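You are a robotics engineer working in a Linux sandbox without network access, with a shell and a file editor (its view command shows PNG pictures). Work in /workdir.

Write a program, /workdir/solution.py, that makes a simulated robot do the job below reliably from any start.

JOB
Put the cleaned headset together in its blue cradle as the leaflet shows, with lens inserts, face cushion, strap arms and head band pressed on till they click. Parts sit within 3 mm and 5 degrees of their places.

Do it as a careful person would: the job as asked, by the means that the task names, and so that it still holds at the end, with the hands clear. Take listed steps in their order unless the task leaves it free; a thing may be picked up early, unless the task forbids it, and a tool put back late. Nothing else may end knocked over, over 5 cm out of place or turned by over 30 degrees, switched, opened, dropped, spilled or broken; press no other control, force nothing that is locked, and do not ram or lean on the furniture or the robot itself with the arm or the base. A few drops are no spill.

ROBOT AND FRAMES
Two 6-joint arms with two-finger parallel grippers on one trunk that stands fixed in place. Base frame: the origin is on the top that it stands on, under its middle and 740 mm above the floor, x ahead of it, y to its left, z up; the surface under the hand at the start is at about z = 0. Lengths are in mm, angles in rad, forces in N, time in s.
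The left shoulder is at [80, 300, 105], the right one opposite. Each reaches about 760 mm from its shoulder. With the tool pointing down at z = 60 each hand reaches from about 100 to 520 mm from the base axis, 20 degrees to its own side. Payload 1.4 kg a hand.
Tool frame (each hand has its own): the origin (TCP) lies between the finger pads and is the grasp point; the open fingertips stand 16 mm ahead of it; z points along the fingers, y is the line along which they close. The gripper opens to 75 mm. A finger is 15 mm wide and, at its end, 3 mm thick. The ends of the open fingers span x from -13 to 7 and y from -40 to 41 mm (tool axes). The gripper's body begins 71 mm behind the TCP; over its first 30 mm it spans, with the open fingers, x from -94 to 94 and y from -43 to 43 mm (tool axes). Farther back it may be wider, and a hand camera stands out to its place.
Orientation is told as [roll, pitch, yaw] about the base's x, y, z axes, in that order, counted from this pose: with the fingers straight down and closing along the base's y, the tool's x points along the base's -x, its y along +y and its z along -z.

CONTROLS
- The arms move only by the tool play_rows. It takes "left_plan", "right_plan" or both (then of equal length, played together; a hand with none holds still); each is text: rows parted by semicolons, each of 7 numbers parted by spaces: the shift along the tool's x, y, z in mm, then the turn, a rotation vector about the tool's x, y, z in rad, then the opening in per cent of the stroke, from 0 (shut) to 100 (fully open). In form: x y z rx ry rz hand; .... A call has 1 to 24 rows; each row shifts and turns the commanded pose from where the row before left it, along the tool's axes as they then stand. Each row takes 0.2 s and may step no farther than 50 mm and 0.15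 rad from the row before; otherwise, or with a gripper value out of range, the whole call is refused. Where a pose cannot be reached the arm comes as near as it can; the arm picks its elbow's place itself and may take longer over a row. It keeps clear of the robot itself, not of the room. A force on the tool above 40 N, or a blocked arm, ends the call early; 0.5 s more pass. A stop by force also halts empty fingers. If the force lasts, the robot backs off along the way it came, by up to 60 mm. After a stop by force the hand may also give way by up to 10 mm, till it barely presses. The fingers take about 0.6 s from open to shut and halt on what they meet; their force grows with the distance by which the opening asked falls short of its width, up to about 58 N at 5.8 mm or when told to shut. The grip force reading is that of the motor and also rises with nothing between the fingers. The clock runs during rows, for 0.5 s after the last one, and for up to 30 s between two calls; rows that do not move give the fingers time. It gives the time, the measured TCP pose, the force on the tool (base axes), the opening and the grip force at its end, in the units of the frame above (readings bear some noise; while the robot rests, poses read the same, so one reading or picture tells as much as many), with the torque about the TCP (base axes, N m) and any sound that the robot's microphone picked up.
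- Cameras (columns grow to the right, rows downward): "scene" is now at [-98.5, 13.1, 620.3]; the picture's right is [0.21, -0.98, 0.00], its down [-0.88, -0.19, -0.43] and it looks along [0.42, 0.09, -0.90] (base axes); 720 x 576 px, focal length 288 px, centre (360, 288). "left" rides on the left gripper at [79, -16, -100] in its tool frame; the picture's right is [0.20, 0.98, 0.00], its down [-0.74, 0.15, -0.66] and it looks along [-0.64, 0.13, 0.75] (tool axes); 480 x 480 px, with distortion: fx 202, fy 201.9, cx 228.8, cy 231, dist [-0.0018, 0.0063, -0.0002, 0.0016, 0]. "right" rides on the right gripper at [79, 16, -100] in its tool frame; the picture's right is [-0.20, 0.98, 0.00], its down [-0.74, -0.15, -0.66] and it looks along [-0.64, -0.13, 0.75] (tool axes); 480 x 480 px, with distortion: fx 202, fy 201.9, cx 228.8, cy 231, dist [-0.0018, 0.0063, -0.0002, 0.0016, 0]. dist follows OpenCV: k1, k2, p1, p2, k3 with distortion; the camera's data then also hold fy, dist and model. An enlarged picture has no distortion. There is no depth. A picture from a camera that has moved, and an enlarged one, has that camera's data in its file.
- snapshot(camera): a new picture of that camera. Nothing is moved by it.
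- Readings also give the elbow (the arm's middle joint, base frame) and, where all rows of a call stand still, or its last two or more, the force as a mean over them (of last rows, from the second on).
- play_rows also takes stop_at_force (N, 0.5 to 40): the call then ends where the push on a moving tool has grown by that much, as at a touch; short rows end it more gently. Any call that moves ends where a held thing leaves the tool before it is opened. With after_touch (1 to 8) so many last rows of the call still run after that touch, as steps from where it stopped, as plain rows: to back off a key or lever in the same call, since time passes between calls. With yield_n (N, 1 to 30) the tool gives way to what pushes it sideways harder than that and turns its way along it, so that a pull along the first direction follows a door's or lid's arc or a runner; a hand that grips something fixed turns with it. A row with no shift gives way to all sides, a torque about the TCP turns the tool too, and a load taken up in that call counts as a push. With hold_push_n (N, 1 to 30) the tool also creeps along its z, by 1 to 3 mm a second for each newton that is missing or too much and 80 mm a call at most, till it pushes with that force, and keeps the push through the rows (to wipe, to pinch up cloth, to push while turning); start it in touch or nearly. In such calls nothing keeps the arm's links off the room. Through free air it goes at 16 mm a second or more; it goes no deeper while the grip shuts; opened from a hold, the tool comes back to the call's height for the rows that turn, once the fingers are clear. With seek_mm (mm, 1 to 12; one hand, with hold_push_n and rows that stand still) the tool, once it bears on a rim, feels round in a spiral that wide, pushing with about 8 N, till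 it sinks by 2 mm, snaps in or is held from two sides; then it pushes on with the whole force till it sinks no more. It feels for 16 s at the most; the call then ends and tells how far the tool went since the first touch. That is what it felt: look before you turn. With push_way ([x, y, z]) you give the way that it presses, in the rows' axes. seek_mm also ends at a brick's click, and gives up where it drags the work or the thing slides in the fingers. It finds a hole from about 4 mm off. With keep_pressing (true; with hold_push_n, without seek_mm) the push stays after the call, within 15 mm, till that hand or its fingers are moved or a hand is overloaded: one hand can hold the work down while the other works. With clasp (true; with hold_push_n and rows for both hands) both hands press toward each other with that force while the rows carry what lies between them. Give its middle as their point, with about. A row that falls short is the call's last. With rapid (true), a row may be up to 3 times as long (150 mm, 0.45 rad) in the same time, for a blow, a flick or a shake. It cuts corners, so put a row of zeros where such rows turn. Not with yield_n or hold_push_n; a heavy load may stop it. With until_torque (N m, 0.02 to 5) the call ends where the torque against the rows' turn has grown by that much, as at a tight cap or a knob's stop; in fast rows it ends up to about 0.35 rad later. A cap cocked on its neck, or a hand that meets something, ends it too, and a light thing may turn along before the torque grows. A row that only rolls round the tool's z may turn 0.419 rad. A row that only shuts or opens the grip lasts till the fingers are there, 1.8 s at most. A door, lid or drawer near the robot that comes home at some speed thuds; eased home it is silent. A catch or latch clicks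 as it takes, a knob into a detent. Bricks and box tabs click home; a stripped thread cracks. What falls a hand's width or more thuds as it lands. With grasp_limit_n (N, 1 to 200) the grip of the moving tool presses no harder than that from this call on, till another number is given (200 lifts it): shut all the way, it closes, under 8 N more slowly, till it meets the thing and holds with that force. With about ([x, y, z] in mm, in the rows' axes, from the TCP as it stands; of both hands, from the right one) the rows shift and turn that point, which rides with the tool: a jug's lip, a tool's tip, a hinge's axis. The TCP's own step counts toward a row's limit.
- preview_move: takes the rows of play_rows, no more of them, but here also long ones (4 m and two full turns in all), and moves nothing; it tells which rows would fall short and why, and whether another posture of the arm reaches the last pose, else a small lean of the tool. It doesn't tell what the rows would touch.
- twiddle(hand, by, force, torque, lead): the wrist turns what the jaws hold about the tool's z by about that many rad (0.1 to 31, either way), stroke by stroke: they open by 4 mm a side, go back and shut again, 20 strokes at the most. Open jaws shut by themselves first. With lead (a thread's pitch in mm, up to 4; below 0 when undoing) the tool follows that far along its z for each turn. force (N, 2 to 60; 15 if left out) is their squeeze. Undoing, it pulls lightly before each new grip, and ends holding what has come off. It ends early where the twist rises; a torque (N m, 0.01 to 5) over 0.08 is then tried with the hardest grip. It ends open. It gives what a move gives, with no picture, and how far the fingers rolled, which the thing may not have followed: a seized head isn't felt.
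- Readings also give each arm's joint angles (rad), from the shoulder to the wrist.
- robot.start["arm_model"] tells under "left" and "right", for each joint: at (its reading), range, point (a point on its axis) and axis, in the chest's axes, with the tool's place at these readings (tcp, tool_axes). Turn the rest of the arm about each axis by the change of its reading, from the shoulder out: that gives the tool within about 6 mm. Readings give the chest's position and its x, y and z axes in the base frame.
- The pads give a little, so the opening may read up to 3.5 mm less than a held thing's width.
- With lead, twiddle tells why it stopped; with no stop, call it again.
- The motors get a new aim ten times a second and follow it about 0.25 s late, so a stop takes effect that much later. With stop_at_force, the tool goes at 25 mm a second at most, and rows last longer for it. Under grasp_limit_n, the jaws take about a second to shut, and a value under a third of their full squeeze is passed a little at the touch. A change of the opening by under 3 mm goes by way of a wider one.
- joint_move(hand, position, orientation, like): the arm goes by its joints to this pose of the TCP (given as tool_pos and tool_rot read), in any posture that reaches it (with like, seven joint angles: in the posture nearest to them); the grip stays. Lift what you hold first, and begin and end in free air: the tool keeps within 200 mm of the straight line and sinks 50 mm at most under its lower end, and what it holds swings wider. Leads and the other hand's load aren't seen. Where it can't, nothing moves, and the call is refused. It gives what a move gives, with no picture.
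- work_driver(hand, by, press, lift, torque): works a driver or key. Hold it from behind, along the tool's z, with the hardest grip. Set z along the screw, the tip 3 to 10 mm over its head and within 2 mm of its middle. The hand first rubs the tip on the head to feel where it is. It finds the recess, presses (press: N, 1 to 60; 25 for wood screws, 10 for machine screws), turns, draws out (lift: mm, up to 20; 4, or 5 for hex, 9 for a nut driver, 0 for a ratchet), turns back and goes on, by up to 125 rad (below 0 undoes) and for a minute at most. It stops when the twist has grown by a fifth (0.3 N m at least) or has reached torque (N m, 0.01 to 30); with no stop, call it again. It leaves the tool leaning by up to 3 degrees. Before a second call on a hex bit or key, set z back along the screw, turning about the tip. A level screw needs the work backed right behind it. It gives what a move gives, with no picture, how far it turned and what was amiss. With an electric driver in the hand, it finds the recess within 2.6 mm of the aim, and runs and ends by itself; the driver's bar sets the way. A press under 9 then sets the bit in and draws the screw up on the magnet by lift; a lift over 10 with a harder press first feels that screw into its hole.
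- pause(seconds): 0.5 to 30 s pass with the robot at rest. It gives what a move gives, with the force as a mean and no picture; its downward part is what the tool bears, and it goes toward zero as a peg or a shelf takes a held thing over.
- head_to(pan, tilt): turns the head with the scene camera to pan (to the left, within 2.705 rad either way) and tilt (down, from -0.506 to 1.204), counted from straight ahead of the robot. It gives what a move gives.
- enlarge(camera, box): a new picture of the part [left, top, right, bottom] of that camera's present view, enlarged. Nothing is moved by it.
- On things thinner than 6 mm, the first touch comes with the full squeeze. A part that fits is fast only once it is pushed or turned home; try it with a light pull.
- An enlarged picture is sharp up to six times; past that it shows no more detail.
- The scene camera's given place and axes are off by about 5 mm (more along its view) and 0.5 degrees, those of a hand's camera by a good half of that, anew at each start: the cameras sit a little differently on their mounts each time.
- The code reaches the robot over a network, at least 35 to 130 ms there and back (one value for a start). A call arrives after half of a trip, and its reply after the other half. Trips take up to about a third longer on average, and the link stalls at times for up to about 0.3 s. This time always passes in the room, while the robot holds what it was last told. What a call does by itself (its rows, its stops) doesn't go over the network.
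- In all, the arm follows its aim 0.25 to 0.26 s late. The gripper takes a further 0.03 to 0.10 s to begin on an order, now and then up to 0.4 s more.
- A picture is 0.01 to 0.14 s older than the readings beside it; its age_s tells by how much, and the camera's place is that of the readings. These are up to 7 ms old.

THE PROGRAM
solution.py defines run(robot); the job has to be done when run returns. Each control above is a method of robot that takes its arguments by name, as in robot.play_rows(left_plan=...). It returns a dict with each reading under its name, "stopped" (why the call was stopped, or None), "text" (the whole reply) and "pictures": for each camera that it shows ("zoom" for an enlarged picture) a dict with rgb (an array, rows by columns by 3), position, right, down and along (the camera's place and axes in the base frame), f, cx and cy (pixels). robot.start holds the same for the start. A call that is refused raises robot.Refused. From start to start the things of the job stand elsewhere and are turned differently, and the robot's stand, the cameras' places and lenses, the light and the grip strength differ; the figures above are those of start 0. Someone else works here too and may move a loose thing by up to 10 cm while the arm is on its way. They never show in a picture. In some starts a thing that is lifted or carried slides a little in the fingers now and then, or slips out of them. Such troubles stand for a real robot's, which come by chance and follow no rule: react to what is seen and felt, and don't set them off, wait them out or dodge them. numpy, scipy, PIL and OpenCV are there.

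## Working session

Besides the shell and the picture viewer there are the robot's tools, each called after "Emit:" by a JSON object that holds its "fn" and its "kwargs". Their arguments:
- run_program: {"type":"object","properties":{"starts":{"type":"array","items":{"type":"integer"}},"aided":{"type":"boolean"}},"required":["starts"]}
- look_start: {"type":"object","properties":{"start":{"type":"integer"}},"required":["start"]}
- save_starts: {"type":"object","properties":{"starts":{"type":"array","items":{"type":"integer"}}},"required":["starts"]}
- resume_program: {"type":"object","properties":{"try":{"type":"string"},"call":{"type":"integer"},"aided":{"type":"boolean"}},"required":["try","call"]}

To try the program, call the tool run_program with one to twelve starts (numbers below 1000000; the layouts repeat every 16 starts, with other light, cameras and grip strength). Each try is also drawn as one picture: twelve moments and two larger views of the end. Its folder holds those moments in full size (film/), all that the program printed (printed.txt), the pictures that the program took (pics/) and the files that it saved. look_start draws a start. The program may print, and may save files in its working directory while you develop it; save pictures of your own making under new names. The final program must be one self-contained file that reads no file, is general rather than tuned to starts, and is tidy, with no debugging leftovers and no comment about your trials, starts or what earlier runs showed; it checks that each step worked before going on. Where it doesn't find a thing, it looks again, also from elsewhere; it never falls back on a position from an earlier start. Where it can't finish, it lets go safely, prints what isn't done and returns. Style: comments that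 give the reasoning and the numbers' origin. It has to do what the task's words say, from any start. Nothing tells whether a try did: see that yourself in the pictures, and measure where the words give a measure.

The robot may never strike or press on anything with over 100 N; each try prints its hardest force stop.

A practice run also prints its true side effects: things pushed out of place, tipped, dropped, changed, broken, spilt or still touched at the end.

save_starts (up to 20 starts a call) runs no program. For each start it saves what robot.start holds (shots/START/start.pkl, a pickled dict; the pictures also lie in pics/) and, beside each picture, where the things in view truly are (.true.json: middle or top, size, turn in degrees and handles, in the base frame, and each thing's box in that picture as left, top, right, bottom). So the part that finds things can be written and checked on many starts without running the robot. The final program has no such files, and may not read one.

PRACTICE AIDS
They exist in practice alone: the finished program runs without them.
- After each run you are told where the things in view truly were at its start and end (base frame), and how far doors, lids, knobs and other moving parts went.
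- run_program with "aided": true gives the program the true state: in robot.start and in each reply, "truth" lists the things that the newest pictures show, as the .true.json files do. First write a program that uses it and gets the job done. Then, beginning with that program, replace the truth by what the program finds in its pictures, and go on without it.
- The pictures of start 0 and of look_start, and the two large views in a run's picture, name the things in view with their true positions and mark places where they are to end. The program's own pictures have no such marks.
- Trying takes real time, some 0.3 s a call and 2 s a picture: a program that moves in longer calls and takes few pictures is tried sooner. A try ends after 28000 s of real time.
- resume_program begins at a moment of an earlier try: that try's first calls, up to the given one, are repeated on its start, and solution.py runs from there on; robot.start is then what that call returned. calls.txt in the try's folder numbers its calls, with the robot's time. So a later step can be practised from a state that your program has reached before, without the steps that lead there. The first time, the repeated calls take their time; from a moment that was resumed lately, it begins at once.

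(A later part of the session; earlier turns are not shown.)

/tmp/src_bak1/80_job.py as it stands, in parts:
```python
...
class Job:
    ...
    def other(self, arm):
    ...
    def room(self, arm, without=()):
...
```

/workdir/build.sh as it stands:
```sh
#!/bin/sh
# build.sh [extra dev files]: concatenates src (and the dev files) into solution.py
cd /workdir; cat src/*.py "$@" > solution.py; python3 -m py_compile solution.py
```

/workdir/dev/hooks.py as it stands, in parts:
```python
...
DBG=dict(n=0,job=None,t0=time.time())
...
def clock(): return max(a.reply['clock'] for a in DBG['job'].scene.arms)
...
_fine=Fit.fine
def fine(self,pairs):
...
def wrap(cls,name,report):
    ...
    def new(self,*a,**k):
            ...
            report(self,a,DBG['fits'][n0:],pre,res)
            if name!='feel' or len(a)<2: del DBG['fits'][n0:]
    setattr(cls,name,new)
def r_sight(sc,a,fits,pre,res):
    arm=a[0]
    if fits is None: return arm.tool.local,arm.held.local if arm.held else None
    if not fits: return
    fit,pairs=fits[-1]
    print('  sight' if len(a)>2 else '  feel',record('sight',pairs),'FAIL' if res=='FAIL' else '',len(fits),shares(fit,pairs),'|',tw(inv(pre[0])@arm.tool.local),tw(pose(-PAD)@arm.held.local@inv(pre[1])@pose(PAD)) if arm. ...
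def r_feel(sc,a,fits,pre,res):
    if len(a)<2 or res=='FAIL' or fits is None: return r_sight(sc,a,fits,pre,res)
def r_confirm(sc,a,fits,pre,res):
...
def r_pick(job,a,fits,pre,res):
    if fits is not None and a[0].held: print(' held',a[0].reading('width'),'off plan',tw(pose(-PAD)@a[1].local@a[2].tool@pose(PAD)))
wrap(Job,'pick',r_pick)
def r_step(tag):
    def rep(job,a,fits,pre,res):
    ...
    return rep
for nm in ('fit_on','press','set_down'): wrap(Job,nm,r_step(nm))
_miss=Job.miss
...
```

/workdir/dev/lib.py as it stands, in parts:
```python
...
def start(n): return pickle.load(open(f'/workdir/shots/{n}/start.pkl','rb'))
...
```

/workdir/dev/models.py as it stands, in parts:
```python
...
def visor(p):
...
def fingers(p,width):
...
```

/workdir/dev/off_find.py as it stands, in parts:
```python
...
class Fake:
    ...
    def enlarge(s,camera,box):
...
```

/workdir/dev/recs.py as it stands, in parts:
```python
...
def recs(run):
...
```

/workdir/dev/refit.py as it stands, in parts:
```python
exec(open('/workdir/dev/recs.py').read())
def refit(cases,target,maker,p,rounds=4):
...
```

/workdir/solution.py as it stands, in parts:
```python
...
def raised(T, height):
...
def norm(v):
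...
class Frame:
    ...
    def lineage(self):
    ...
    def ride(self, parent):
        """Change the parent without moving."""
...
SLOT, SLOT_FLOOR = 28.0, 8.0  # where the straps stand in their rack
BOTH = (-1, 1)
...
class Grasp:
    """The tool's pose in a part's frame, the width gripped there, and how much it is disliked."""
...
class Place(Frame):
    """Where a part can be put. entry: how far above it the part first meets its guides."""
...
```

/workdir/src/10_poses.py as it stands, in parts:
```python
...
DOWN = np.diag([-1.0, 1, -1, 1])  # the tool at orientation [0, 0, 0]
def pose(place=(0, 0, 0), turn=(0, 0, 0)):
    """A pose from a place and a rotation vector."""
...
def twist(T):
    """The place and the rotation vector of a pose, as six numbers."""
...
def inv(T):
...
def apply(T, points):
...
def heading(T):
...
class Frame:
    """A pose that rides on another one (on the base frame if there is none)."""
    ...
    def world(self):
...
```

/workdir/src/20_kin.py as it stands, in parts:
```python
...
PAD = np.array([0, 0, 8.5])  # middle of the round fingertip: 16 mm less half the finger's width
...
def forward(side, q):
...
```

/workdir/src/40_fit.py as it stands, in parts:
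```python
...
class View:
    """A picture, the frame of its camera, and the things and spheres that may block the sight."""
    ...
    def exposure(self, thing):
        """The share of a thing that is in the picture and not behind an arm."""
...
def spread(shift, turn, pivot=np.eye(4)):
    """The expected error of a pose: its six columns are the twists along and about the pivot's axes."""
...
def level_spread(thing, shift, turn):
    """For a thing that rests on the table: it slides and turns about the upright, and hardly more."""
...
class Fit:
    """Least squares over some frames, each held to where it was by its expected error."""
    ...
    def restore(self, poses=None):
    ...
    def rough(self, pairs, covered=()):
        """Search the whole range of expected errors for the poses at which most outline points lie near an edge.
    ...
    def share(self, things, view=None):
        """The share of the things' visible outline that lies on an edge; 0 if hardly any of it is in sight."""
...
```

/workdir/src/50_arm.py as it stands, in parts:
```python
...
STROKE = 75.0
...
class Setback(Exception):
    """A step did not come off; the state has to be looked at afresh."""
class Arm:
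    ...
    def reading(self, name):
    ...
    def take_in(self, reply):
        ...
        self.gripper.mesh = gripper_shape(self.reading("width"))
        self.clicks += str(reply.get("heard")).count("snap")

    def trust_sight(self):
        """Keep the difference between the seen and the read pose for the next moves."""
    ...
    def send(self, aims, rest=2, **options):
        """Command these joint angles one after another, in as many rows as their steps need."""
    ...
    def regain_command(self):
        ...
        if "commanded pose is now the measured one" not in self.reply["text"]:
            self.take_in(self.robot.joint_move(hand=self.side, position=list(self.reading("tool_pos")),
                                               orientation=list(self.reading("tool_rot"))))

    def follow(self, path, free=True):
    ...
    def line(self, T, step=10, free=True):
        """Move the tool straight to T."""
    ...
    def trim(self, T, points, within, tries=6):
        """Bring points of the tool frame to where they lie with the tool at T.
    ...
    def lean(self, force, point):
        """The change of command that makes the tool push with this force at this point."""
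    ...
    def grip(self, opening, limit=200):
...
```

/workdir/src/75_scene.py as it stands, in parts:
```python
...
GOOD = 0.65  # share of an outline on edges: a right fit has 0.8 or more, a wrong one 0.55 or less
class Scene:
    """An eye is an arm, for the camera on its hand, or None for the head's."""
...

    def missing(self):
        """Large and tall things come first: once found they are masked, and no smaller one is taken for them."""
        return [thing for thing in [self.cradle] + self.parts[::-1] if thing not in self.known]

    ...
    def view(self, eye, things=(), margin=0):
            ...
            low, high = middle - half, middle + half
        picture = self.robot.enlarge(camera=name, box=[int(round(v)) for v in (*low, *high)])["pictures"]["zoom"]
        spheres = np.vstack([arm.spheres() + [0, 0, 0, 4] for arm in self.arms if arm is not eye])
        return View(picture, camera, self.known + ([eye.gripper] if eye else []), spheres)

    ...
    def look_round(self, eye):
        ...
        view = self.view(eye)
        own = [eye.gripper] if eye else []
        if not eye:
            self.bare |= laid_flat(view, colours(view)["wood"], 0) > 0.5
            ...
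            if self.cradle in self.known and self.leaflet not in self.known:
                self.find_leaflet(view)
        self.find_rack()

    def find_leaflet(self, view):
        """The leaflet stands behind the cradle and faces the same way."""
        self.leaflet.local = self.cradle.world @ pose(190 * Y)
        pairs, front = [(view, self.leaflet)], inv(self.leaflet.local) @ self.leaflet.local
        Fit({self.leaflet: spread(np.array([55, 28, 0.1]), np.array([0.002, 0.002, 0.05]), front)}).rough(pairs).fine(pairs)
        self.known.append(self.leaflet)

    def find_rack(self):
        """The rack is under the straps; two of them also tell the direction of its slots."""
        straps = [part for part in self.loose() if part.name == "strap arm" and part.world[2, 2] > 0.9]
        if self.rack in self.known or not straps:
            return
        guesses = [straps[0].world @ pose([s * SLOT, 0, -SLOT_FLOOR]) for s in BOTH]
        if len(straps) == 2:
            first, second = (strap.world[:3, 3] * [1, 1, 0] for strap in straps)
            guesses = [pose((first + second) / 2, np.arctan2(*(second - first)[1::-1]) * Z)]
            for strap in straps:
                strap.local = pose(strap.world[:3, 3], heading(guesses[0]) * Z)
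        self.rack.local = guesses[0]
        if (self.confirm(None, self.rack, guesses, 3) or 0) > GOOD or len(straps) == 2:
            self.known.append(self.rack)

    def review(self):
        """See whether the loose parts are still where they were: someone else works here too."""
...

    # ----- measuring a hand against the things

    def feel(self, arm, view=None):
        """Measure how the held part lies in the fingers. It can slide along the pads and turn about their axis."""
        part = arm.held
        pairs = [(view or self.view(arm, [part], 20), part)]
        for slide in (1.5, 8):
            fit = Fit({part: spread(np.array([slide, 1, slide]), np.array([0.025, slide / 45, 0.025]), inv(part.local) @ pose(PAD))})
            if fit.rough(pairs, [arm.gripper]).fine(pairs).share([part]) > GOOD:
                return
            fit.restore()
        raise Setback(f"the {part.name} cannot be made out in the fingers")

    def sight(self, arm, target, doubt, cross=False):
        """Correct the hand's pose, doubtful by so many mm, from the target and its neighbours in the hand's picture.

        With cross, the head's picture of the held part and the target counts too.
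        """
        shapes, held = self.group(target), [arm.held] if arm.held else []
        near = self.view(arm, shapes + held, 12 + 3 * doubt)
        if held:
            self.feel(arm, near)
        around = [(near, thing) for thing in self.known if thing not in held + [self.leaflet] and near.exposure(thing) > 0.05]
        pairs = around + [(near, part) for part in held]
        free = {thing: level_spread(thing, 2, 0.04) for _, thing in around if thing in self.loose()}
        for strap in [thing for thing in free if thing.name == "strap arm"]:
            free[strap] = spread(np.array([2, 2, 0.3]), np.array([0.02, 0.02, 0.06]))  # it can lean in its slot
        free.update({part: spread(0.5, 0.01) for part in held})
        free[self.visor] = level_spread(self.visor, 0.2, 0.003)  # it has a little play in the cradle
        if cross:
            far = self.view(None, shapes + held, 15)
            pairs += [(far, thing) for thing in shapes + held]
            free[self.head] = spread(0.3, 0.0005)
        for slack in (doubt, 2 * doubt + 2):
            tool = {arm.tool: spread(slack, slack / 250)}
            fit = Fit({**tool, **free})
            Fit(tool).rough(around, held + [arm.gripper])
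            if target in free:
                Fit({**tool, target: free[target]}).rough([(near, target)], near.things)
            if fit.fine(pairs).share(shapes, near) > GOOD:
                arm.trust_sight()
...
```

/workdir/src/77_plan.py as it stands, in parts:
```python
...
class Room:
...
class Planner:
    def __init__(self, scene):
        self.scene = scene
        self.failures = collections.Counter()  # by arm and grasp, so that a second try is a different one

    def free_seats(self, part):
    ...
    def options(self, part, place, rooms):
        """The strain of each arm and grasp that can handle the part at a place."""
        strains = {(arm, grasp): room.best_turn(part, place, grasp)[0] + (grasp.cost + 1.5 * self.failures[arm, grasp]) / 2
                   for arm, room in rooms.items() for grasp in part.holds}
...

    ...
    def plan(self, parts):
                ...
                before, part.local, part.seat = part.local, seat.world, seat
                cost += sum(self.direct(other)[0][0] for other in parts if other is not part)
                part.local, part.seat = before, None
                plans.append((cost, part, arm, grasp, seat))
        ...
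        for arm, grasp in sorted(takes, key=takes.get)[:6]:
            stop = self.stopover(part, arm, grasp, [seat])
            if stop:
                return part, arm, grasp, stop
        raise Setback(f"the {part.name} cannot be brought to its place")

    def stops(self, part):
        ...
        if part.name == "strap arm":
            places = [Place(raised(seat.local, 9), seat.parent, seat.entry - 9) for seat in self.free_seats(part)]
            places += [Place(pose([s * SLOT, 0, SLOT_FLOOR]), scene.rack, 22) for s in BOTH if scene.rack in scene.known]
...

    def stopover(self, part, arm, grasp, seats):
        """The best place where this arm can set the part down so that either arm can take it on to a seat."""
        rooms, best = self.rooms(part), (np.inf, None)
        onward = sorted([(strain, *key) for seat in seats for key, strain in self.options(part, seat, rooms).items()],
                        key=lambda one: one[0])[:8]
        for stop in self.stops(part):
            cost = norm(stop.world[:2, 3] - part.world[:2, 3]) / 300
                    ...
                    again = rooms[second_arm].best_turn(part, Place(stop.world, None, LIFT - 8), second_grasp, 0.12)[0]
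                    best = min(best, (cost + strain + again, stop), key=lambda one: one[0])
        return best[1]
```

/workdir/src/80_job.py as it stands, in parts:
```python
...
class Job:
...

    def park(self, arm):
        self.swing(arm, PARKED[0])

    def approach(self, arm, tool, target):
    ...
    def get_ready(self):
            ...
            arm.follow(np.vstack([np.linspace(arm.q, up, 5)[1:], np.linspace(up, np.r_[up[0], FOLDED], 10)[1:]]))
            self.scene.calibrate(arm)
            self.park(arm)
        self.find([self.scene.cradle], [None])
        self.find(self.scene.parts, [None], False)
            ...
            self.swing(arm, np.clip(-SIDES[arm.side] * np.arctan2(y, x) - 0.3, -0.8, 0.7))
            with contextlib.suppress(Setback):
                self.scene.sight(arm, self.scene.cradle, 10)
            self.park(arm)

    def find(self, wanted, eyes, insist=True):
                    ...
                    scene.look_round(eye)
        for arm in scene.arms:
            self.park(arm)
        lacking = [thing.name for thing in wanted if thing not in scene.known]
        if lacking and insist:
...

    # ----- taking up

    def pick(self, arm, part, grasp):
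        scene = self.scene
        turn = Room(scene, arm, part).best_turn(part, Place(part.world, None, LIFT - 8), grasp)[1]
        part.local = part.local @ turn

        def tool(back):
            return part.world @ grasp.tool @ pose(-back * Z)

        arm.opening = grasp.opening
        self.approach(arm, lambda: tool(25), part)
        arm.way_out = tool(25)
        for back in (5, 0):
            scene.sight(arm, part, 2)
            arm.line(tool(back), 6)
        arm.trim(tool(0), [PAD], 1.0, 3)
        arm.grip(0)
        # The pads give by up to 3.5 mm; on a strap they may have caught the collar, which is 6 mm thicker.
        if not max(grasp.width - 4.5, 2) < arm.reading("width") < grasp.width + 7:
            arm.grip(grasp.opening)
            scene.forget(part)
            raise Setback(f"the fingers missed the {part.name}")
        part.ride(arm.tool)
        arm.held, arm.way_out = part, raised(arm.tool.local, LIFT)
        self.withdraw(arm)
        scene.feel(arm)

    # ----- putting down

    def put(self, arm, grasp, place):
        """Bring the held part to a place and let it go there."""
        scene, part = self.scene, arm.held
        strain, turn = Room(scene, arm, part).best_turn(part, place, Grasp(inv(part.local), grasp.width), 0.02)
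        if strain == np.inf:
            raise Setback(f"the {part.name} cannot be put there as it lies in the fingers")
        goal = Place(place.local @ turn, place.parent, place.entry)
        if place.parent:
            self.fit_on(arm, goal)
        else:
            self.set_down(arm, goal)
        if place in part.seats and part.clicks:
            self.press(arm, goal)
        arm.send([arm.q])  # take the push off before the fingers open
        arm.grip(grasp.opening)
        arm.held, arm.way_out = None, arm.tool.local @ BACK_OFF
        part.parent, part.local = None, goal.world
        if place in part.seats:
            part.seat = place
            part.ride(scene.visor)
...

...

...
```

View /workdir/pics/v.png

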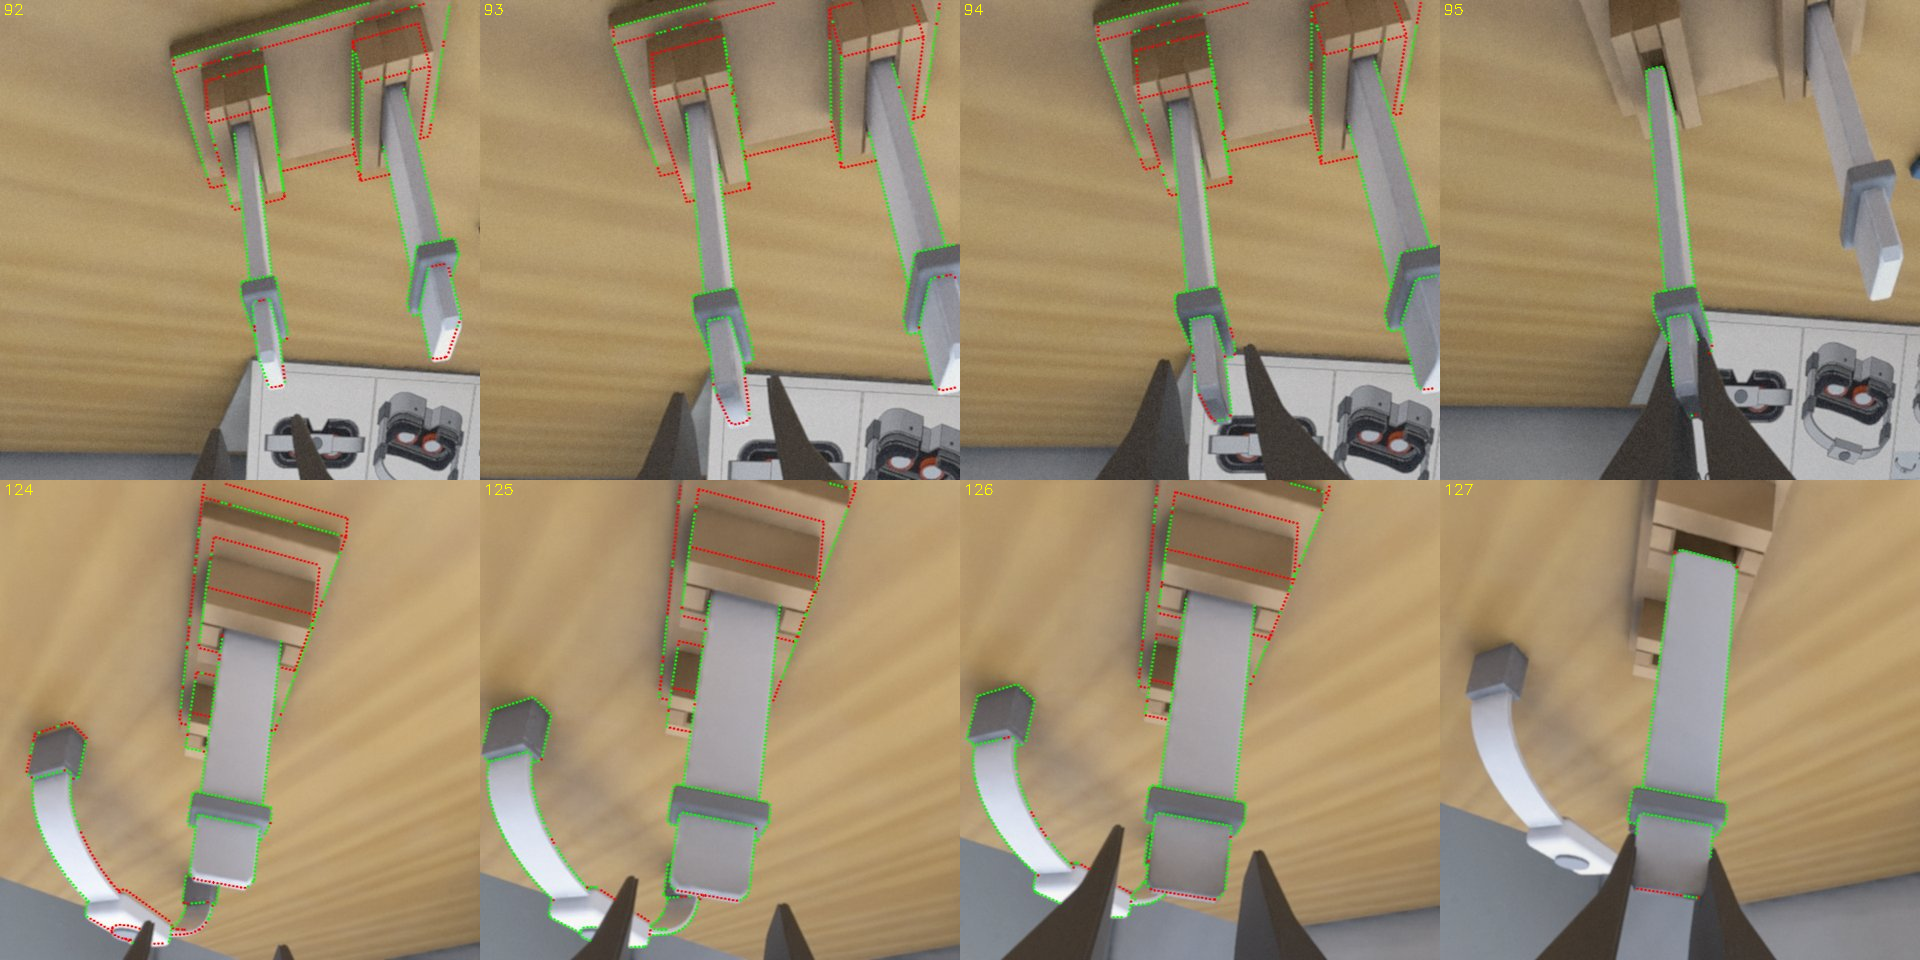

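```bash
cd /workdir && cp -r src /tmp/src_bak2 && python3 - <<'E'
p='src/75_scene.py';s=open(p).read()
i=s.index('    # ----- measuring a hand against the things')
s=s[:i]+'''    # ----- measuring a hand against the things

    def feel(self, arm, views=()):
        """Measure how the held part lies in the fingers.

        It can slide along the pads and turn about their axis, but mostly it stays put. So that an edge
        behind it is not taken for a slide, a new pose has to fit clearly better than the old one.
        """
        part = arm.held
        pairs, results = [(view, part) for view in views or [self.view(arm, [part], 20)]], []
        for slide, handicap in ((0.1, 0 if views else 0.1), (1.5, 0.05), (6, 0.1)):
            if results and max(results)[0] > 0.93 - handicap:
                break
            play = spread(np.array([slide, min(slide, 1), slide]), np.minimum(slide / 50, [0.025, 1, 0.025]), inv(part.local) @ pose(PAD))
            fit = Fit({part: play}).rough(pairs, [arm.gripper]).fine(pairs)
            results.append((fit.share([part]) - handicap, slide, fit.share([part], pairs[0][0]), part.local))
            fit.restore()
        *_, share, lie = max(results)
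        if share < GOOD:
            raise Setback(f"the {part.name} cannot be made out in the fingers")
        part.local = lie

    def sight(self, arm, target, doubt, cross=False):
        """Correct the hand's pose, doubtful by so many mm, from the target and its neighbours in the hand's picture.

        With cross, the head's picture of the held part and the target counts too.
        """
        shapes, held = self.group(target), [arm.held] if arm.held else []
        views = [self.view(arm, shapes + held, 12 + 3 * doubt)] + ([self.view(None, shapes + held, 15)] if cross else [])
        near = views[0]
        around = [(near, thing) for thing in self.known if thing not in held + [self.leaflet] and near.exposure(thing) > 0.05]
        pairs = around + [(far, thing) for far in views[1:] for thing in shapes]
        free = {thing: self.play(thing, 2) for _, thing in around if thing in self.loose()}
        free[self.visor] = level_spread(self.visor, 0.2, 0.003)  # it has a little play in the cradle
        free[self.head] = spread(0.3, 0.0005)
        for slack in (doubt, 2 * doubt + 2):
            tool = {arm.tool: spread(slack, slack / 250)}
            fit = Fit({**tool, **free})
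            Fit(tool).rough(around, held + [arm.gripper])
            if target in free:
                Fit({target: self.play(target, slack)}).rough([(near, target)], near.things)
            if fit.fine(pairs).share(shapes, near) > GOOD:
                break
            fit.restore()
        else:
            if target in self.loose():
                self.forget(target)
            raise Setback(f"the {target.name} is not seen where it should be")
        if held:
            self.feel(arm, views)
        if held and cross:
            free = {arm.tool: spread(0.5, 0.002), arm.held: spread(0.2, 0.004), self.head: free[self.head]}
            Fit(free).fine([(view, thing) for view in views for thing in shapes + held])
        arm.trust_sight()

    def play(self, thing, doubt):
        """How a loose thing may differ from where it was seen. A strap can also lean in its slot."""
        if thing.name == "strap arm" and thing.world[2, 2] > 0.9:
            return spread(np.array([doubt, doubt, 0.3]), np.array([0.02, 0.02, 0.06]))
        return level_spread(thing, doubt, 0.04)
'''
open(p,'w').write(s)
E
cat >> dev/recs.py <<'E'

class FakeRobot:
    def __init__(s,n): s.start=start(n)
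def scene_at(r,n):
    """a Scene in the state of record r"""
    sc=Scene(FakeRobot(n));set_state(sc,r);return sc
def names(sc):
    d=dict(head=sc.head,cradle=sc.cradle,visor=sc.visor,leaflet=sc.leaflet,rack=sc.rack)
    for i,p in enumerate(sc.parts): d[f'p{i}']=p
    for a in sc.arms: d[a.side]=a.tool;d[a.side+'cam']=a.camera;d[a.side+'grip']=a.gripper
    return d
def set_state(sc,r):
    F=names(sc);sc.head.parent.local=r['headgiven']
    for k,f in F.items():
        f.local=r['local'][k]
        if k!='head': f.parent=F.get(r['parent'][k])
    sc.known=[F[k] for k in r['known']]
    for a in sc.arms:
        a.held=next((p for p in sc.parts if p.parent is a.tool),None);a.bias=r['arms'][a.side]['bias']
def feed(sc,r):
    """next calls of sc.view give the record's pictures; the arms take the record's readings"""
    F=names(sc);vs=list(r['views'])
    for a in sc.arms:
        d=r['arms'][a.side];T=forward(a.side,d['motors']);rep=dict(a.reply)
        rep[a.side+'_tool_pos']=T[:3,3];rep[a.side+'_tool_rot']=Rotation.from_matrix((T@inv(DOWN))[:3,:3]).as_euler('xyz');rep[a.side+'_width']=d['width'];a.take_in(rep)
    def view(eye,things=(),margin=0):
        v=vs.pop(0);w=View(dict(rgb=cv2.imdecode(v['png'],1),f=v['f'],cx=v['cx'],cy=v['cy']),F[v['cam']],sc.known+([eye.gripper] if eye else []),v['spheres']);sc.last.append(w);return w
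    sc.view=view;sc.last=[]
def tw(T): t=twist(T);return np.r_[t[:3],np.degrees(t[3:])]
def sh(sc,things):
    out=[]
    for v in sc.last:
        f=Fit({Frame(np.eye(4)):spread(1,1)}).fine([(v,t) for t in things]);out.append(' '.join('%s%d'%(t.name.split()[-1][:3],100*f.share([t])) for t in things))
    return ' / '.join(out)
E
cat > /tmp/a.py <<'E'
exec(open('/workdir/dev/recs.py').read())
np.set_printoptions(precision=1)
L=recs('013');R={r['n']:r for r in L};ns=[r['n'] for r in L]
sc=scene_at(R[123],10);arm=sc.arms[0];part=[p for p in sc.parts[4:6] if p.parent is None][0]
arm.bias=R[124]['arms']['left']['bias']+np.array([0.005,0.01,-0.01,0.01,0.01,0.01])
part.local=R[124]['local']['p%d'%sc.parts.index(part)]@pose([1,0,0]) if 0 else part.local@ (part.turns[1] if abs(heading(inv(part.local)@R[124]['local']['p%d'%sc.parts.index(part)]))>1 else np.eye(4))
for n,d in ((124,7),(125,2),(126,2)):
    feed(sc,R[n]);t=time.time();b=arm.tool.local;sc.sight(arm,part,d);print(n,'%.1fs'%(time.time()-t),sh(sc,[part,sc.rack,sc.parts[6]]),tw(inv(b)@arm.tool.local),tw(part.world))
part.local=part.world;part.parent=None
part.local=inv(arm.tool.local)@part.world@np.eye(4);
part.parent=arm.tool;arm.held=part;part.local=R[127]['local']['p%d'%sc.parts.index(part)]@pose([.5,.5,.5])
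feed(sc,R[127]);sc.feel(arm);l0=part.local
arm.bias=R[128]['arms']['left']['bias']
for n in [n for n in ns if 128<=n<170]:
    feed(sc,R[n]);t=time.time();sc.sight(arm,sc.cradle,2,len(R[n]['views'])>1);print(n,'%.1fs'%(time.time()-t),sh(sc,[part,sc.cradle]),tw(pose(-PAD)@part.local@inv(l0)@pose(PAD)),apply(inv(sc.visor.world),part.world[:3,3]))
E
python3 /tmp/a.py
```

```text
124 0.6s arm90 blo86 ban84 [ 0.4  0.8 -3.3  0.3 -0.3  0.3] [ 316.1 -163.4    8.     0.3    0.5  -62. ]
125 0.5s arm91 blo87 ban90 [-0.4 -1.3  0.   0.  -0.1  0.2] [ 316.1 -162.9    8.1    0.3    0.6  -61.8]
126 0.4s arm90 blo84 ban88 [-0.2 -0.2 -0.5  0.1  0.1 -0. ] [ 316.2 -162.8    8.     0.5    0.9  -61.6]
128 1.1s arm88 cra88 [ 0.  0.  0.  0.  0. -0.] [-89.    0.7 125.3]
129 1.2s arm90 cra85 [ 0.  -0.  -0.   0.   0.1 -0. ] [-90.4   4.5  89.1]
130 0.9s arm95 cra88 [ 0.  -0.1 -0.   0.   0.1 -0. ] [-93.6   0.4  58.7]
131 3.6s arm95 cra91 / arm95 cra93 [ 0.1 -0.3 -0.1 -0.   0.   0. ] [-91.3  -0.1  54.9]
133 3.2s arm95 cra85 / arm95 cra93 [ 0.1 -0.3 -0.1 -0.1  0.   0. ] [-87.6   0.7  56. ]
135 2.3s arm95 cra90 / arm93 cra93 [ 0.1 -0.4 -0.2 -0.1  0.   0. ] [-88.7  -0.2  56.1]
137 2.3s arm94 cra88 / arm94 cra93 [ 0.1 -0.4 -0.2 -0.1  0.   0. ] [-91.4   0.3  56. ]
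139 2.2s arm97 cra89 / arm98 cra93 [ 0.1 -0.4 -0.2 -0.1  0.   0. ] [-91.   -0.6  44.6]
141 1.0s arm86 cra83 [ 0.1 -0.4 -0.2 -0.1  0.1  0. ] [-86.9   2.9 127.3]
142 0.9s arm91 cra85 [ 0.1 -0.5 -0.2 -0.1  0.1  0. ] [-93.9   4.6  92.7]
143 1.5s arm95 cra87 [ 0.1 -0.4 -0.2 -0.1  0.1  0. ] [-92.1  -0.6  60.7]
144 2.5s arm94 cra89 / arm93 cra92 [ 0.1 -0.4 -0.2 -0.1  0.1  0. ] [-90.5   0.2  56. ]
146 2.3s arm91 cra86 / arm97 cra93 [ 0.1 -0.4 -0.3 -0.1  0.1  0. ] [-85.3   0.   56.3]
148 2.3s arm93 cra85 / arm95 cra93 [ 0.2 -0.4 -0.3 -0.1  0.1  0. ] [-86.2   0.7  56.5]
150 2.8s arm96 cra85 / arm97 cra92 [ 0.2 -0.4 -0.2 -0.2  0.1  0. ] [-88.    0.4  56.3]
152 2.8s arm90 cra88 / arm97 cra94 [ 0.1 -0.4 -0.2 -0.2  0.1  0. ] [-87.4  -0.9  52. ]
154 1.2s arm83 cra87 [ 0.1 -0.5 -0.2 -0.1  0.1 -0. ] [-83.1   3.  124. ]
155 1.0s arm89 cra85 [ 0.1 -0.5 -0.2 -0.1  0.2 -0. ] [-91.6   7.   94.6]
156 1.0s arm96 cra87 [ 0.1 -0.5 -0.2 -0.2  0.2 -0. ] [-92.4   2.4  62.3]
157 2.1s arm94 cra86 / arm95 cra93 [ 0.1 -0.4 -0.2 -0.1  0.2  0. ] [-89.5  -0.1  55.5]
159 2.9s arm92 cra86 / arm97 cra92 [ 0.1 -0.4 -0.3 -0.1  0.2  0. ] [-85.5   0.1  56.2]
161 2.2s arm93 cra85 / arm97 cra93 [ 0.2 -0.4 -0.2 -0.1  0.2  0. ] [-86.9   0.   56.4]
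163 3.0s arm95 cra86 / arm95 cra92 [ 0.1 -0.4 -0.2 -0.2  0.2  0. ] [-88.    0.4  56.3]
165 5.3s arm90 cra87 / arm98 cra93 [ 0.1 -0.4 -0.2 -0.1  0.3 -0. ] [-89.8  -1.4  50.9]
167 1.2s arm83 cra84 [ 0.1 -0.4 -0.2 -0.1  0.3 -0. ] [-86.9   1.5 125.1]
168 1.4s arm90 cra83 [ 0.1 -0.4 -0.1 -0.1  0.3 -0. ] [-94.    5.   93.6]
169 0.9s arm97 cra88 [ 0.1 -0.4 -0.2 -0.1  0.3 -0. ] [-91.8  -0.5  59.5]
```

```bash
cd /workdir && python3 - <<'E'
def sub(p,a,b):
    s=open(p).read();assert s.count(a)==1,(p,a,s.count(a));open(p,'w').write(s.replace(a,b))
p='src/50_arm.py'
sub(p,'''        self.clicks += str(reply.get("heard")).count("snap")
''','''        self.listen(reply)

    def listen(self, reply):
        self.clicks += str(reply.get("heard")).count("snap")
''')
sub(p,'''            self.take_in(self.robot.joint_move(hand=self.side, position=list(self.reading("tool_pos")),
                                               orientation=list(self.reading("tool_rot"))))
''','''            with contextlib.suppress(self.robot.Refused):
                self.take_in(self.robot.joint_move(hand=self.side, position=list(self.reading("tool_pos")),
                                                   orientation=list(self.reading("tool_rot"))))
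''')
p='src/75_scene.py'
sub(p,'''        picture = self.robot.enlarge(camera=name, box=[int(round(v)) for v in (*low, *high)])["pictures"]["zoom"]
''','''        reply = self.robot.enlarge(camera=name, box=[int(round(v)) for v in (*low, *high)])
        for arm in self.arms:
            arm.listen(reply)
''')
sub(p,'return View(picture, camera, self.known +','return View(reply["pictures"]["zoom"], camera, self.known +')
sub(p,'''        pairs, front = [(view, self.leaflet)], inv(self.leaflet.local) @ self.leaflet.local
        Fit({self.leaflet: spread(np.array([55, 28, 0.1]), np.array([0.002, 0.002, 0.05]), front)}).rough(pairs).fine(pairs)
''','''        pairs = [(view, self.leaflet)]
        Fit({self.leaflet: spread(np.array([55, 28, 0.1]), np.array([0.002, 0.002, 0.05]))}).rough(pairs).fine(pairs)
''')
sub(p,'''        own = [eye.gripper] if eye else []
''','''        own, racked = [eye.gripper] if eye else [], self.racked()
''')
sub(p,'''                self.find_leaflet(view)
        self.find_rack()
''','''                self.find_leaflet(view)
        if self.racked() != racked:
            self.find_rack()
''')
s=open(p).read();i=s.index('    def find_rack(self):');j=s.index('    def review(self):')
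s=s[:i]+'''    def find_rack(self):
        """The rack is under the straps; two of them also tell the direction of its slots."""
        straps = self.racked()
        guesses = [straps[0].world @ pose([s * SLOT, 0, -SLOT_FLOOR]) for s in BOTH]
        if len(straps) == 2:
            first, second = (strap.world[:3, 3] * [1, 1, 0] for strap in straps)
            self.rack.local = pose((first + second) / 2, np.arctan2(*(second - first)[1::-1]) * Z)
            guesses = [self.rack.local]
            for strap in straps:
                strap.local = pose(strap.world[:3, 3], heading(self.rack.local) * Z)
        if ((self.confirm(None, self.rack, guesses, 3) or 0) > GOOD or len(straps) == 2) and self.rack not in self.known:
            self.known.append(self.rack)

'''+s[j:]
open(p,'w').write(s)
sub(p,'''    def missing(self):
''','''    def racked(self):
        return [thing for thing in self.loose() if thing.name == "strap arm" and thing.world[2, 2] > 0.9]

    def missing(self):
''')
sub(p,'''        if thing.name == "strap arm" and thing.world[2, 2] > 0.9:
''','''        if thing in self.racked():
''')
p='src/80_job.py'
s=open(p).read();i=s.index('    # ----- taking up')
s=s[:i]+'''    # ----- taking up

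    def pick(self, arm, part, grasp):
        """Grip the part; tells the tool's pose there."""
        scene = self.scene
        turn = Room(scene, arm, part).best_turn(part, Place(part.world, None, LIFT - 8), grasp)[1]
        part.local = part.local @ turn

        def tool(back):
            return part.world @ grasp.tool @ pose(-back * Z)

        arm.opening = grasp.opening
        self.approach(arm, lambda: tool(25), part)
        arm.way_out = tool(25)
        for back in (5, 0):
            scene.sight(arm, part, 2)
            arm.line(tool(back), 6)
        arm.trim(tool(0), [PAD], 1.0, 3)
        arm.grip(0)
        # The pads give by up to 3.5 mm; on a strap they may have caught the collar, which is 6 mm thicker.
        if not max(grasp.width - 4.5, 2) < arm.reading("width") < grasp.width + 7:
            arm.grip(grasp.opening)
            scene.forget(part)
            raise Setback(f"the fingers missed the {part.name}")
        part.ride(arm.tool)
        arm.held, arm.way_out = part, raised(arm.tool.local, LIFT)
        return arm.tool.local

    # ----- putting down

    def put(self, arm, grasp, place):
        """Bring the held part to a place and let it go there."""
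        scene, part = self.scene, arm.held
        strain, turn = Room(scene, arm, part).best_turn(part, place, Grasp(inv(part.local), grasp.width), 0.02)
        if strain == np.inf:
            raise Setback(f"the {part.name} cannot be put there as it lies in the fingers")
        goal, arm.clicks = Place(place.local @ turn, place.parent, place.entry), 0
        if place.parent:
            self.fit_on(arm, goal)
        else:
            self.set_down(arm, self.tool_over(arm, goal, 0), 12)
        if place in part.seats:
            self.press(arm, goal)
        part.parent, part.local = None, goal.world
        if place in part.seats:
            part.seat = place
            part.ride(scene.visor)
        self.let_go(arm)

    def let_go(self, arm):
        arm.held, arm.way_out = None, None
        with contextlib.suppress(Setback):
            arm.send([arm.q])  # take the push off before the fingers open
        arm.way_out = arm.tool.local @ BACK_OFF
        arm.grip(min(arm.reading("width") + 15, STROKE))
        self.withdraw(arm)

    def tool_over(self, arm, goal, height):
        return raised(goal.world, height) @ inv(arm.held.local)

    def miss(self, arm, goal):
        """How far the held part's mates are from their places: sideways, and the highest one's height."""
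        off = apply(arm.held.world, arm.held.mates) - apply(goal.world, arm.held.mates)
        return norm(off[:, :2]).max(), off[:, 2].max()

    def lower(self, arm, tool, depth):
        """Go down the upright through a tool pose till something stops the hand, at most to this depth under it.

        A step is 6 mm, so what is met is pressed with about 6 N.
        """
        height = (arm.tool.local - tool)[2, 3]
        while height > 1 - depth and not arm.clicks:
            arm.line(raised(tool, max(height - 6, -depth - 1)), 3, False)
            before, height = height, (arm.tool.local - tool)[2, 3]
            if height > before - 1.5:
                return

    def set_down(self, arm, tool, clearance):
        self.approach(arm, lambda: raised(tool, clearance), None)
        self.lower(arm, tool, 25)

    def fit_on(self, arm, goal):
        """Line the part up just over its guides, then lower it on them."""
        scene, part, target = self.scene, arm.held, goal.lineage()[-1]
        self.approach(arm, lambda: self.tool_over(arm, goal, goal.entry + 7), target)
        scene.sight(arm, target, 2)
        arm.way_out = self.tool_over(arm, goal, goal.entry + 8)
        for _ in range(4):
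            arm.trim(self.tool_over(arm, goal, goal.entry + 3), apply(part.local, part.mates), 0.7)
            scene.sight(arm, target, 1, True)
            if self.miss(arm, goal)[0] < 1:  # the guides' chamfers take up about 2 mm
                break
        self.lower(arm, self.tool_over(arm, goal, 0), 0)
        if not arm.clicks:
            scene.sight(arm, target, 1.5, True)
            aside, above = self.miss(arm, goal)
            if above > goal.entry - 3.5 or aside > 5:  # on top of a guide, or beside it
                raise Setback(f"the {part.name} did not slip on")

    def press(self, arm, goal):
        """Press ever harder till it clicks or, if it has no catch, lies flat."""
        part, aim = arm.held, arm.aim
        for force in (4, 8, 12, 16, 20, 24, 28, None):
            if arm.clicks or not part.clicks and self.miss(arm, goal)[1] < 1.5:
                return
            arm.send([aim + arm.lean(-force * Z, apply(part.world, part.mates).mean(0)) if force else arm.q])
        raise Setback(f"the {part.name} did not go home")

    # ----- the whole

    def recover(self, setback):
        """Find out whether the hands still hold what they did, and take them out of tight places."""
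        print(setback)
        for arm in self.scene.arms:
            with contextlib.suppress(Setback):
                if arm.held:
                    arm.send([], rest=4)
                    if arm.reading("width") < 2:
                        self.scene.forget(arm.held)
                        arm.held = None
                self.withdraw(arm)

    def deliver(self, arm, grasp, place, origin):
        """Put the held part in its place; failing that, where it can be gripped anew; failing that, back."""
        part = arm.held
        for attempt in range(8):
            try:
                self.withdraw(arm)
                if attempt < 6:
                    self.scene.feel(arm)
                    if attempt >= 4:
                        place = self.planner.stopover(part, arm, Grasp(inv(part.local), grasp.width))
                    return self.put(arm, grasp, place)
                self.set_down(arm, origin, LIFT)
                break
            except Setback as setback:
                self.recover(setback)
                if not arm.held:
                    return
        self.scene.forget(part)
        self.let_go(arm)

    def install(self, like):
        """Fit one of these like parts, or bring it a stage nearer."""
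        scene = self.scene
        self.park()
        scene.review()
        self.find(like, [None] + scene.arms)
        part, arm, grasp, place = self.planner.plan(like)
        self.planner.tries[arm, grasp] += 1
        self.deliver(arm, grasp, place, self.pick(arm, part, grasp))

    def work(self):
        self.get_ready()
        for part in self.scene.parts * 1:
            for _ in range(8):
                like = [other for other in self.scene.parts if other.name == part.name and not other.seat]
                if like:
                    try:
                        self.install(like)
                    except Setback as setback:
                        self.recover(setback)
            if not part.seat:
                return


def run(robot):
    job = Job(robot)
    for step in (job.work, job.park):
        try:
            step()
        except Setback as setback:
            job.recover(setback)
    undone = [part.name for part in job.scene.parts if not part.seat]
    print("Not fitted: " + ", ".join(undone) if undone else "The headset is together.")
'''
open(p,'w').write(s)
sub(p,'''    def park(self, arm):
        self.swing(arm, PARKED[0])
''','''    def park(self):
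        for arm in self.scene.arms:
            self.swing(arm, PARKED[0])
''')
sub(p,'''            self.scene.calibrate(arm)
            self.park(arm)
''','''            self.scene.calibrate(arm)
        self.park()
''')
sub(p,'''                self.scene.sight(arm, self.scene.cradle, 10)
            self.park(arm)
''','''                self.scene.sight(arm, self.scene.cradle, 10)
            self.park()
''')
sub(p,'''        for arm in scene.arms:
            self.park(arm)
''','''        self.park()
''')
sub(p,'''        for part in self.scene.parts * 1:
            for _ in range(8):
                like = [other for other in self.scene.parts if other.name == part.name and not other.seat]
                if like:
                    try:
                        self.install(like)
                    except Setback as setback:
                        self.recover(setback)
            if not part.seat:
                return
''','''        for name in dict.fromkeys(part.name for part in self.scene.parts):
            for attempt in itertools.count():
                like = [part for part in self.scene.parts if part.name == name and not part.seat]
                if not like:
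                    break
                if attempt == 10:
                    raise Setback(f"the {name} will not go on, and the later parts must wait for it")
                try:
                    self.install(like)
                except Setback as setback:
                    self.recover(setback)
''')
p='src/77_plan.py'
sub(p,'''        self.failures = collections.Counter()  # by arm and grasp, so that a second try is a different one
''','''        self.tries = collections.Counter()  # by arm and grasp, so that a second try is a different one
''')
sub(p,'1.5 * self.failures[arm, grasp]','self.tries[arm, grasp]')
sub(p,'''            stop = self.stopover(part, arm, grasp, [seat])
            if stop:
                return part, arm, grasp, stop
''','''            with contextlib.suppress(Setback):
                return part, arm, grasp, self.stopover(part, arm, grasp)
''')
sub(p,'def stopover(self, part, arm, grasp, seats):','def stopover(self, part, arm, grasp):')
sub(p,'''        onward = sorted([(strain, *key) for seat in seats for key, strain in self.options(part, seat, rooms).items()],
                        key=lambda one: one[0])[:8]
''','''        onward = sorted([(strain, *key) for seat in self.free_seats(part)
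                         for key, strain in self.options(part, seat, rooms).items()], key=lambda one: one[0])[:8]
''')
sub(p,'''                    best = min(best, (cost + strain + again, stop), key=lambda one: one[0])
        return best[1]
''','''                    best = min(best, (cost + strain + again, stop), key=lambda one: one[0])
        if not best[1]:
            raise Setback(f"no place to set the {part.name} down")
        return best[1]
''')
p='dev/hooks.py'
sub(p,"if name!='feel' or len(a)<2: del","if name!='feel' or len(a)<2: del")
sub(p,"for nm in ('fit_on','press','set_down'): wrap(Job,nm,r_step(nm))","for nm in ('fit_on','press'): wrap(Job,nm,r_step(nm))")
sub(p,'''    fit,pairs=fits[-1]
    print('  sight' if''','''    fit,pairs=fits[-1]
    if len(a)>2 and arm.held and len(a)<4:
        fit=Fit({Frame(np.eye(4)):spread(1,1)});pairs=list(dict.fromkeys(p for f,ps in fits for p in ps));_fine(fit,pairs)
    print('  sight' if''')
sub(p,'''    if fits is not None and a[0].held: print(' held',a[0].reading('width'),'off plan',tw(pose(-PAD)@a[1].local@a[2].tool@pose(PAD)))''','''    if fits is not None and a[0].held: print(' held',a[0].reading('width'),'off plan',tw(pose(-PAD)@a[1].local@a[2].tool@pose(PAD)))''')
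sub(p,'''    if fits is None: return arm.tool.local,arm.held.local if arm.held else None''','''    if fits is None: return arm.tool.local,arm.held.local if arm.held else None''')
sub(p,'''    if len(a)<2 or res=='FAIL' or fits is None: return r_sight(sc,a,fits,pre,res)''','''    if len(a)<2 or fits is None: return r_sight(sc,a,fits,pre,res)''')
E
cat >> dev/hooks.py <<'E'
_lower=Job.lower
def lower(self,arm,tool,depth):
    _lower(self,arm,tool,depth);print('   lowered to',(arm.tool.local-tool)[:3,3],'clicks',arm.clicks)
Job.lower=lower
_listen=Arm.listen
def listen(self,r):
    if 'zoom' in r.get('pictures',{}) and self.side=='left':
        if not DBG.get('keys'): DBG['keys']=1;print('zoom keys',list(r))
        if r.get('heard'): print('  >>zoom heard',r['heard'])
    _listen(self,r)
Arm.listen=listen
_run=run
def run(robot):
    import io,sys
    out=sys.stdout;log=open('log.txt','w',buffering=1);sys.stdout=log
    try: _run(robot)
    finally:
        sys.stdout=out;log.close()
        L=open('log.txt').read().split('\n')
        print('\n'.join(l[:110] for l in L if l and not l.startswith((' ','==','zoom'))),'| t',clock(),'real %.0f'%(time.time()-DBG['t0']))
E
./build.sh dev/hooks.py && python3 -c "import ast;ast.parse(open('/workdir/solution.py').read())" && python3 -m pyflakes solution.py 2>/dev/null | head; cat dev/plan2.py | head -30
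```

```text
exec(open('/workdir/dev/off_find.py').read())
for n in map(int,sys.argv[1:]):
    sc=true_scene(n);pl=Planner(sc);out=[];t0=time.time()
    v=sc.view(None);sc.bare|=laid_flat(v,colours(v)['wood'],0)>0.5
    for _ in range(12):
        todo=[p for p in sc.parts if p.seat is None]
        if not todo:break
        try: part,arm,g,place=pl.plan([p for p in todo if p.name==todo[0].name])
        except Setback as e: out.append('FAIL '+todo[0].name);todo[0].seat=pl.free_seats(todo[0])[0];todo[0].local=todo[0].seat.world;continue
        r=Room(sc,arm,part,True);c=r.best_turn(part,Place(part.world,None,20),g)[0];d=r.best_turn(part,place,g)[0]
        out.append(f"{part.name.split()[0][:4]} {arm.side[0]} w{g.width:.0f} l{np.degrees(np.arccos(-g.tool[2,2])):.0f} {c:.1f}+{d:.1f}"+('*' if g.cost>2.9 else '')+('' if place in part.seats else f' STOP{twist(place.world)[[0,1,2]].round()}'))
        part.local=place.world
        if place in part.seats: part.seat=place;part.ride(sc.visor)
    print(n,' | '.join(out),f'{time.time()-t0:.0f}s',flush=True)
```

```bash
cd /workdir && cat > dev/ed.py <<'E'
def sub(p,a,b):
    p='/workdir/'+p;s=open(p).read();assert s.count(a)==1,(p,a,s.count(a));open(p,'w').write(s.replace(a,b))
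def between(p,a,b,new):
    p='/workdir/'+p;s=open(p).read();i=s.index(a);j=s.index(b,i) if b else len(s);open(p,'w').write(s[:i]+new+s[j:])
E
python3 - <<'E'
exec(open('/workdir/dev/ed.py').read())
p='src/80_job.py'
sub(p,'''        goal, arm.clicks = Place(place.local @ turn, place.parent, place.entry), 0
        if place.parent:
            self.fit_on(arm, goal)
        else:
            self.set_down(arm, self.tool_over(arm, goal, 0), 12)
        if place in part.seats:
            self.press(arm, goal)
''','''        goal = Place(place.local @ turn, place.parent, place.entry)
        try:
            if place in part.seats:
                self.fit_on(arm, goal, 0)
                self.press(arm, goal)
            elif place.parent:
                self.fit_on(arm, goal, 5)  # short of the catch
            else:
                self.set_down(arm, self.tool_over(arm, goal, 0), 12)
        except Setback:
            if not arm.clicks:
                raise
''')
sub(p,'''    def fit_on(self, arm, goal):
        """Line the part up just over its guides, then lower it on them."""''','''    def fit_on(self, arm, goal, height):
        """Line the part up just over its guides, then lower it on them to a height."""''')
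sub(p,'self.lower(arm, self.tool_over(arm, goal, 0), 0)','self.lower(arm, self.tool_over(arm, goal, height), 0)')
sub(p,'arm.held, arm.way_out = part, raised(arm.tool.local, LIFT)','arm.held, arm.way_out, arm.clicks = part, raised(arm.tool.local, LIFT), 0')
p='src/77_plan.py'
sub(p,'[Place(raised(seat.local, 9), seat.parent, seat.entry - 9) for seat','[Place(seat.local, seat.parent, seat.entry) for seat')
sub(p,'''                cost += sum(self.direct(other)[0][0] for other in parts if other is not part)
''','''                # Other things being equal, the harder one goes first, while there is more room.
                cost += 1.01 * sum(self.direct(other)[0][0] for other in parts if other is not part)
''')
E
./build.sh dev/hooks.py
```

```text
(no output)
```

Emit:
{"fn": "run_program", "kwargs": {"starts": [10]}}

```text
start 10: the program ran to its end; ended at 509 s after 314 calls; force stops 0; side effects: none; picture: runs/014_start10/film.png
truly, at the start (base frame, mm): spacer frame middle [410.0, 300.0, 5.0], turned -101.0 degrees; lens insert middle [460.0, 118.0, 7.0], turned -82.0 degrees; strap arm middle [316.0, -162.0, 68.0], turned -64.0 degrees; lens insert middle [191.0, 185.0, 7.0], turned 174.0 degrees; strap arm middle [341.0, -213.0, 68.0], turned -64.0 degrees; face cushion middle [435.0, -170.0, 16.0], turned -88.0 degrees; head band middle [369.0, -350.0, 46.0], turned 153.0 degrees; slotted block middle [328.0, -188.0, 15.0], turned -64.0 degrees; headset visor middle [310.0, 50.0, 39.0], turned -90.0 degrees; leaflet middle [619.0, 50.0, 133.0], turned -90.0 degrees
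truly, at the end (base frame, mm): spacer frame middle [310.0, 50.0, 58.0], turned -90.0 degrees; lens insert middle [314.0, 18.0, 60.0], turned 102.0 degrees; strap arm middle [310.0, 142.0, 83.0], turned -90.0 degrees; lens insert middle [314.0, 82.0, 60.0], turned -64.0 degrees; strap arm middle [310.0, -41.0, 83.0], turned -90.0 degrees; face cushion middle [310.0, 50.0, 79.0], turned -90.0 degrees; head band middle [310.0, 50.0, 167.0], turned -90.0 degrees; slotted block middle [329.0, -187.0, 15.0], turned -63.0 degrees; headset visor middle [310.0, 50.0, 39.0], turned -90.0 degrees
The headset is together. | t 508.9 real 407
```

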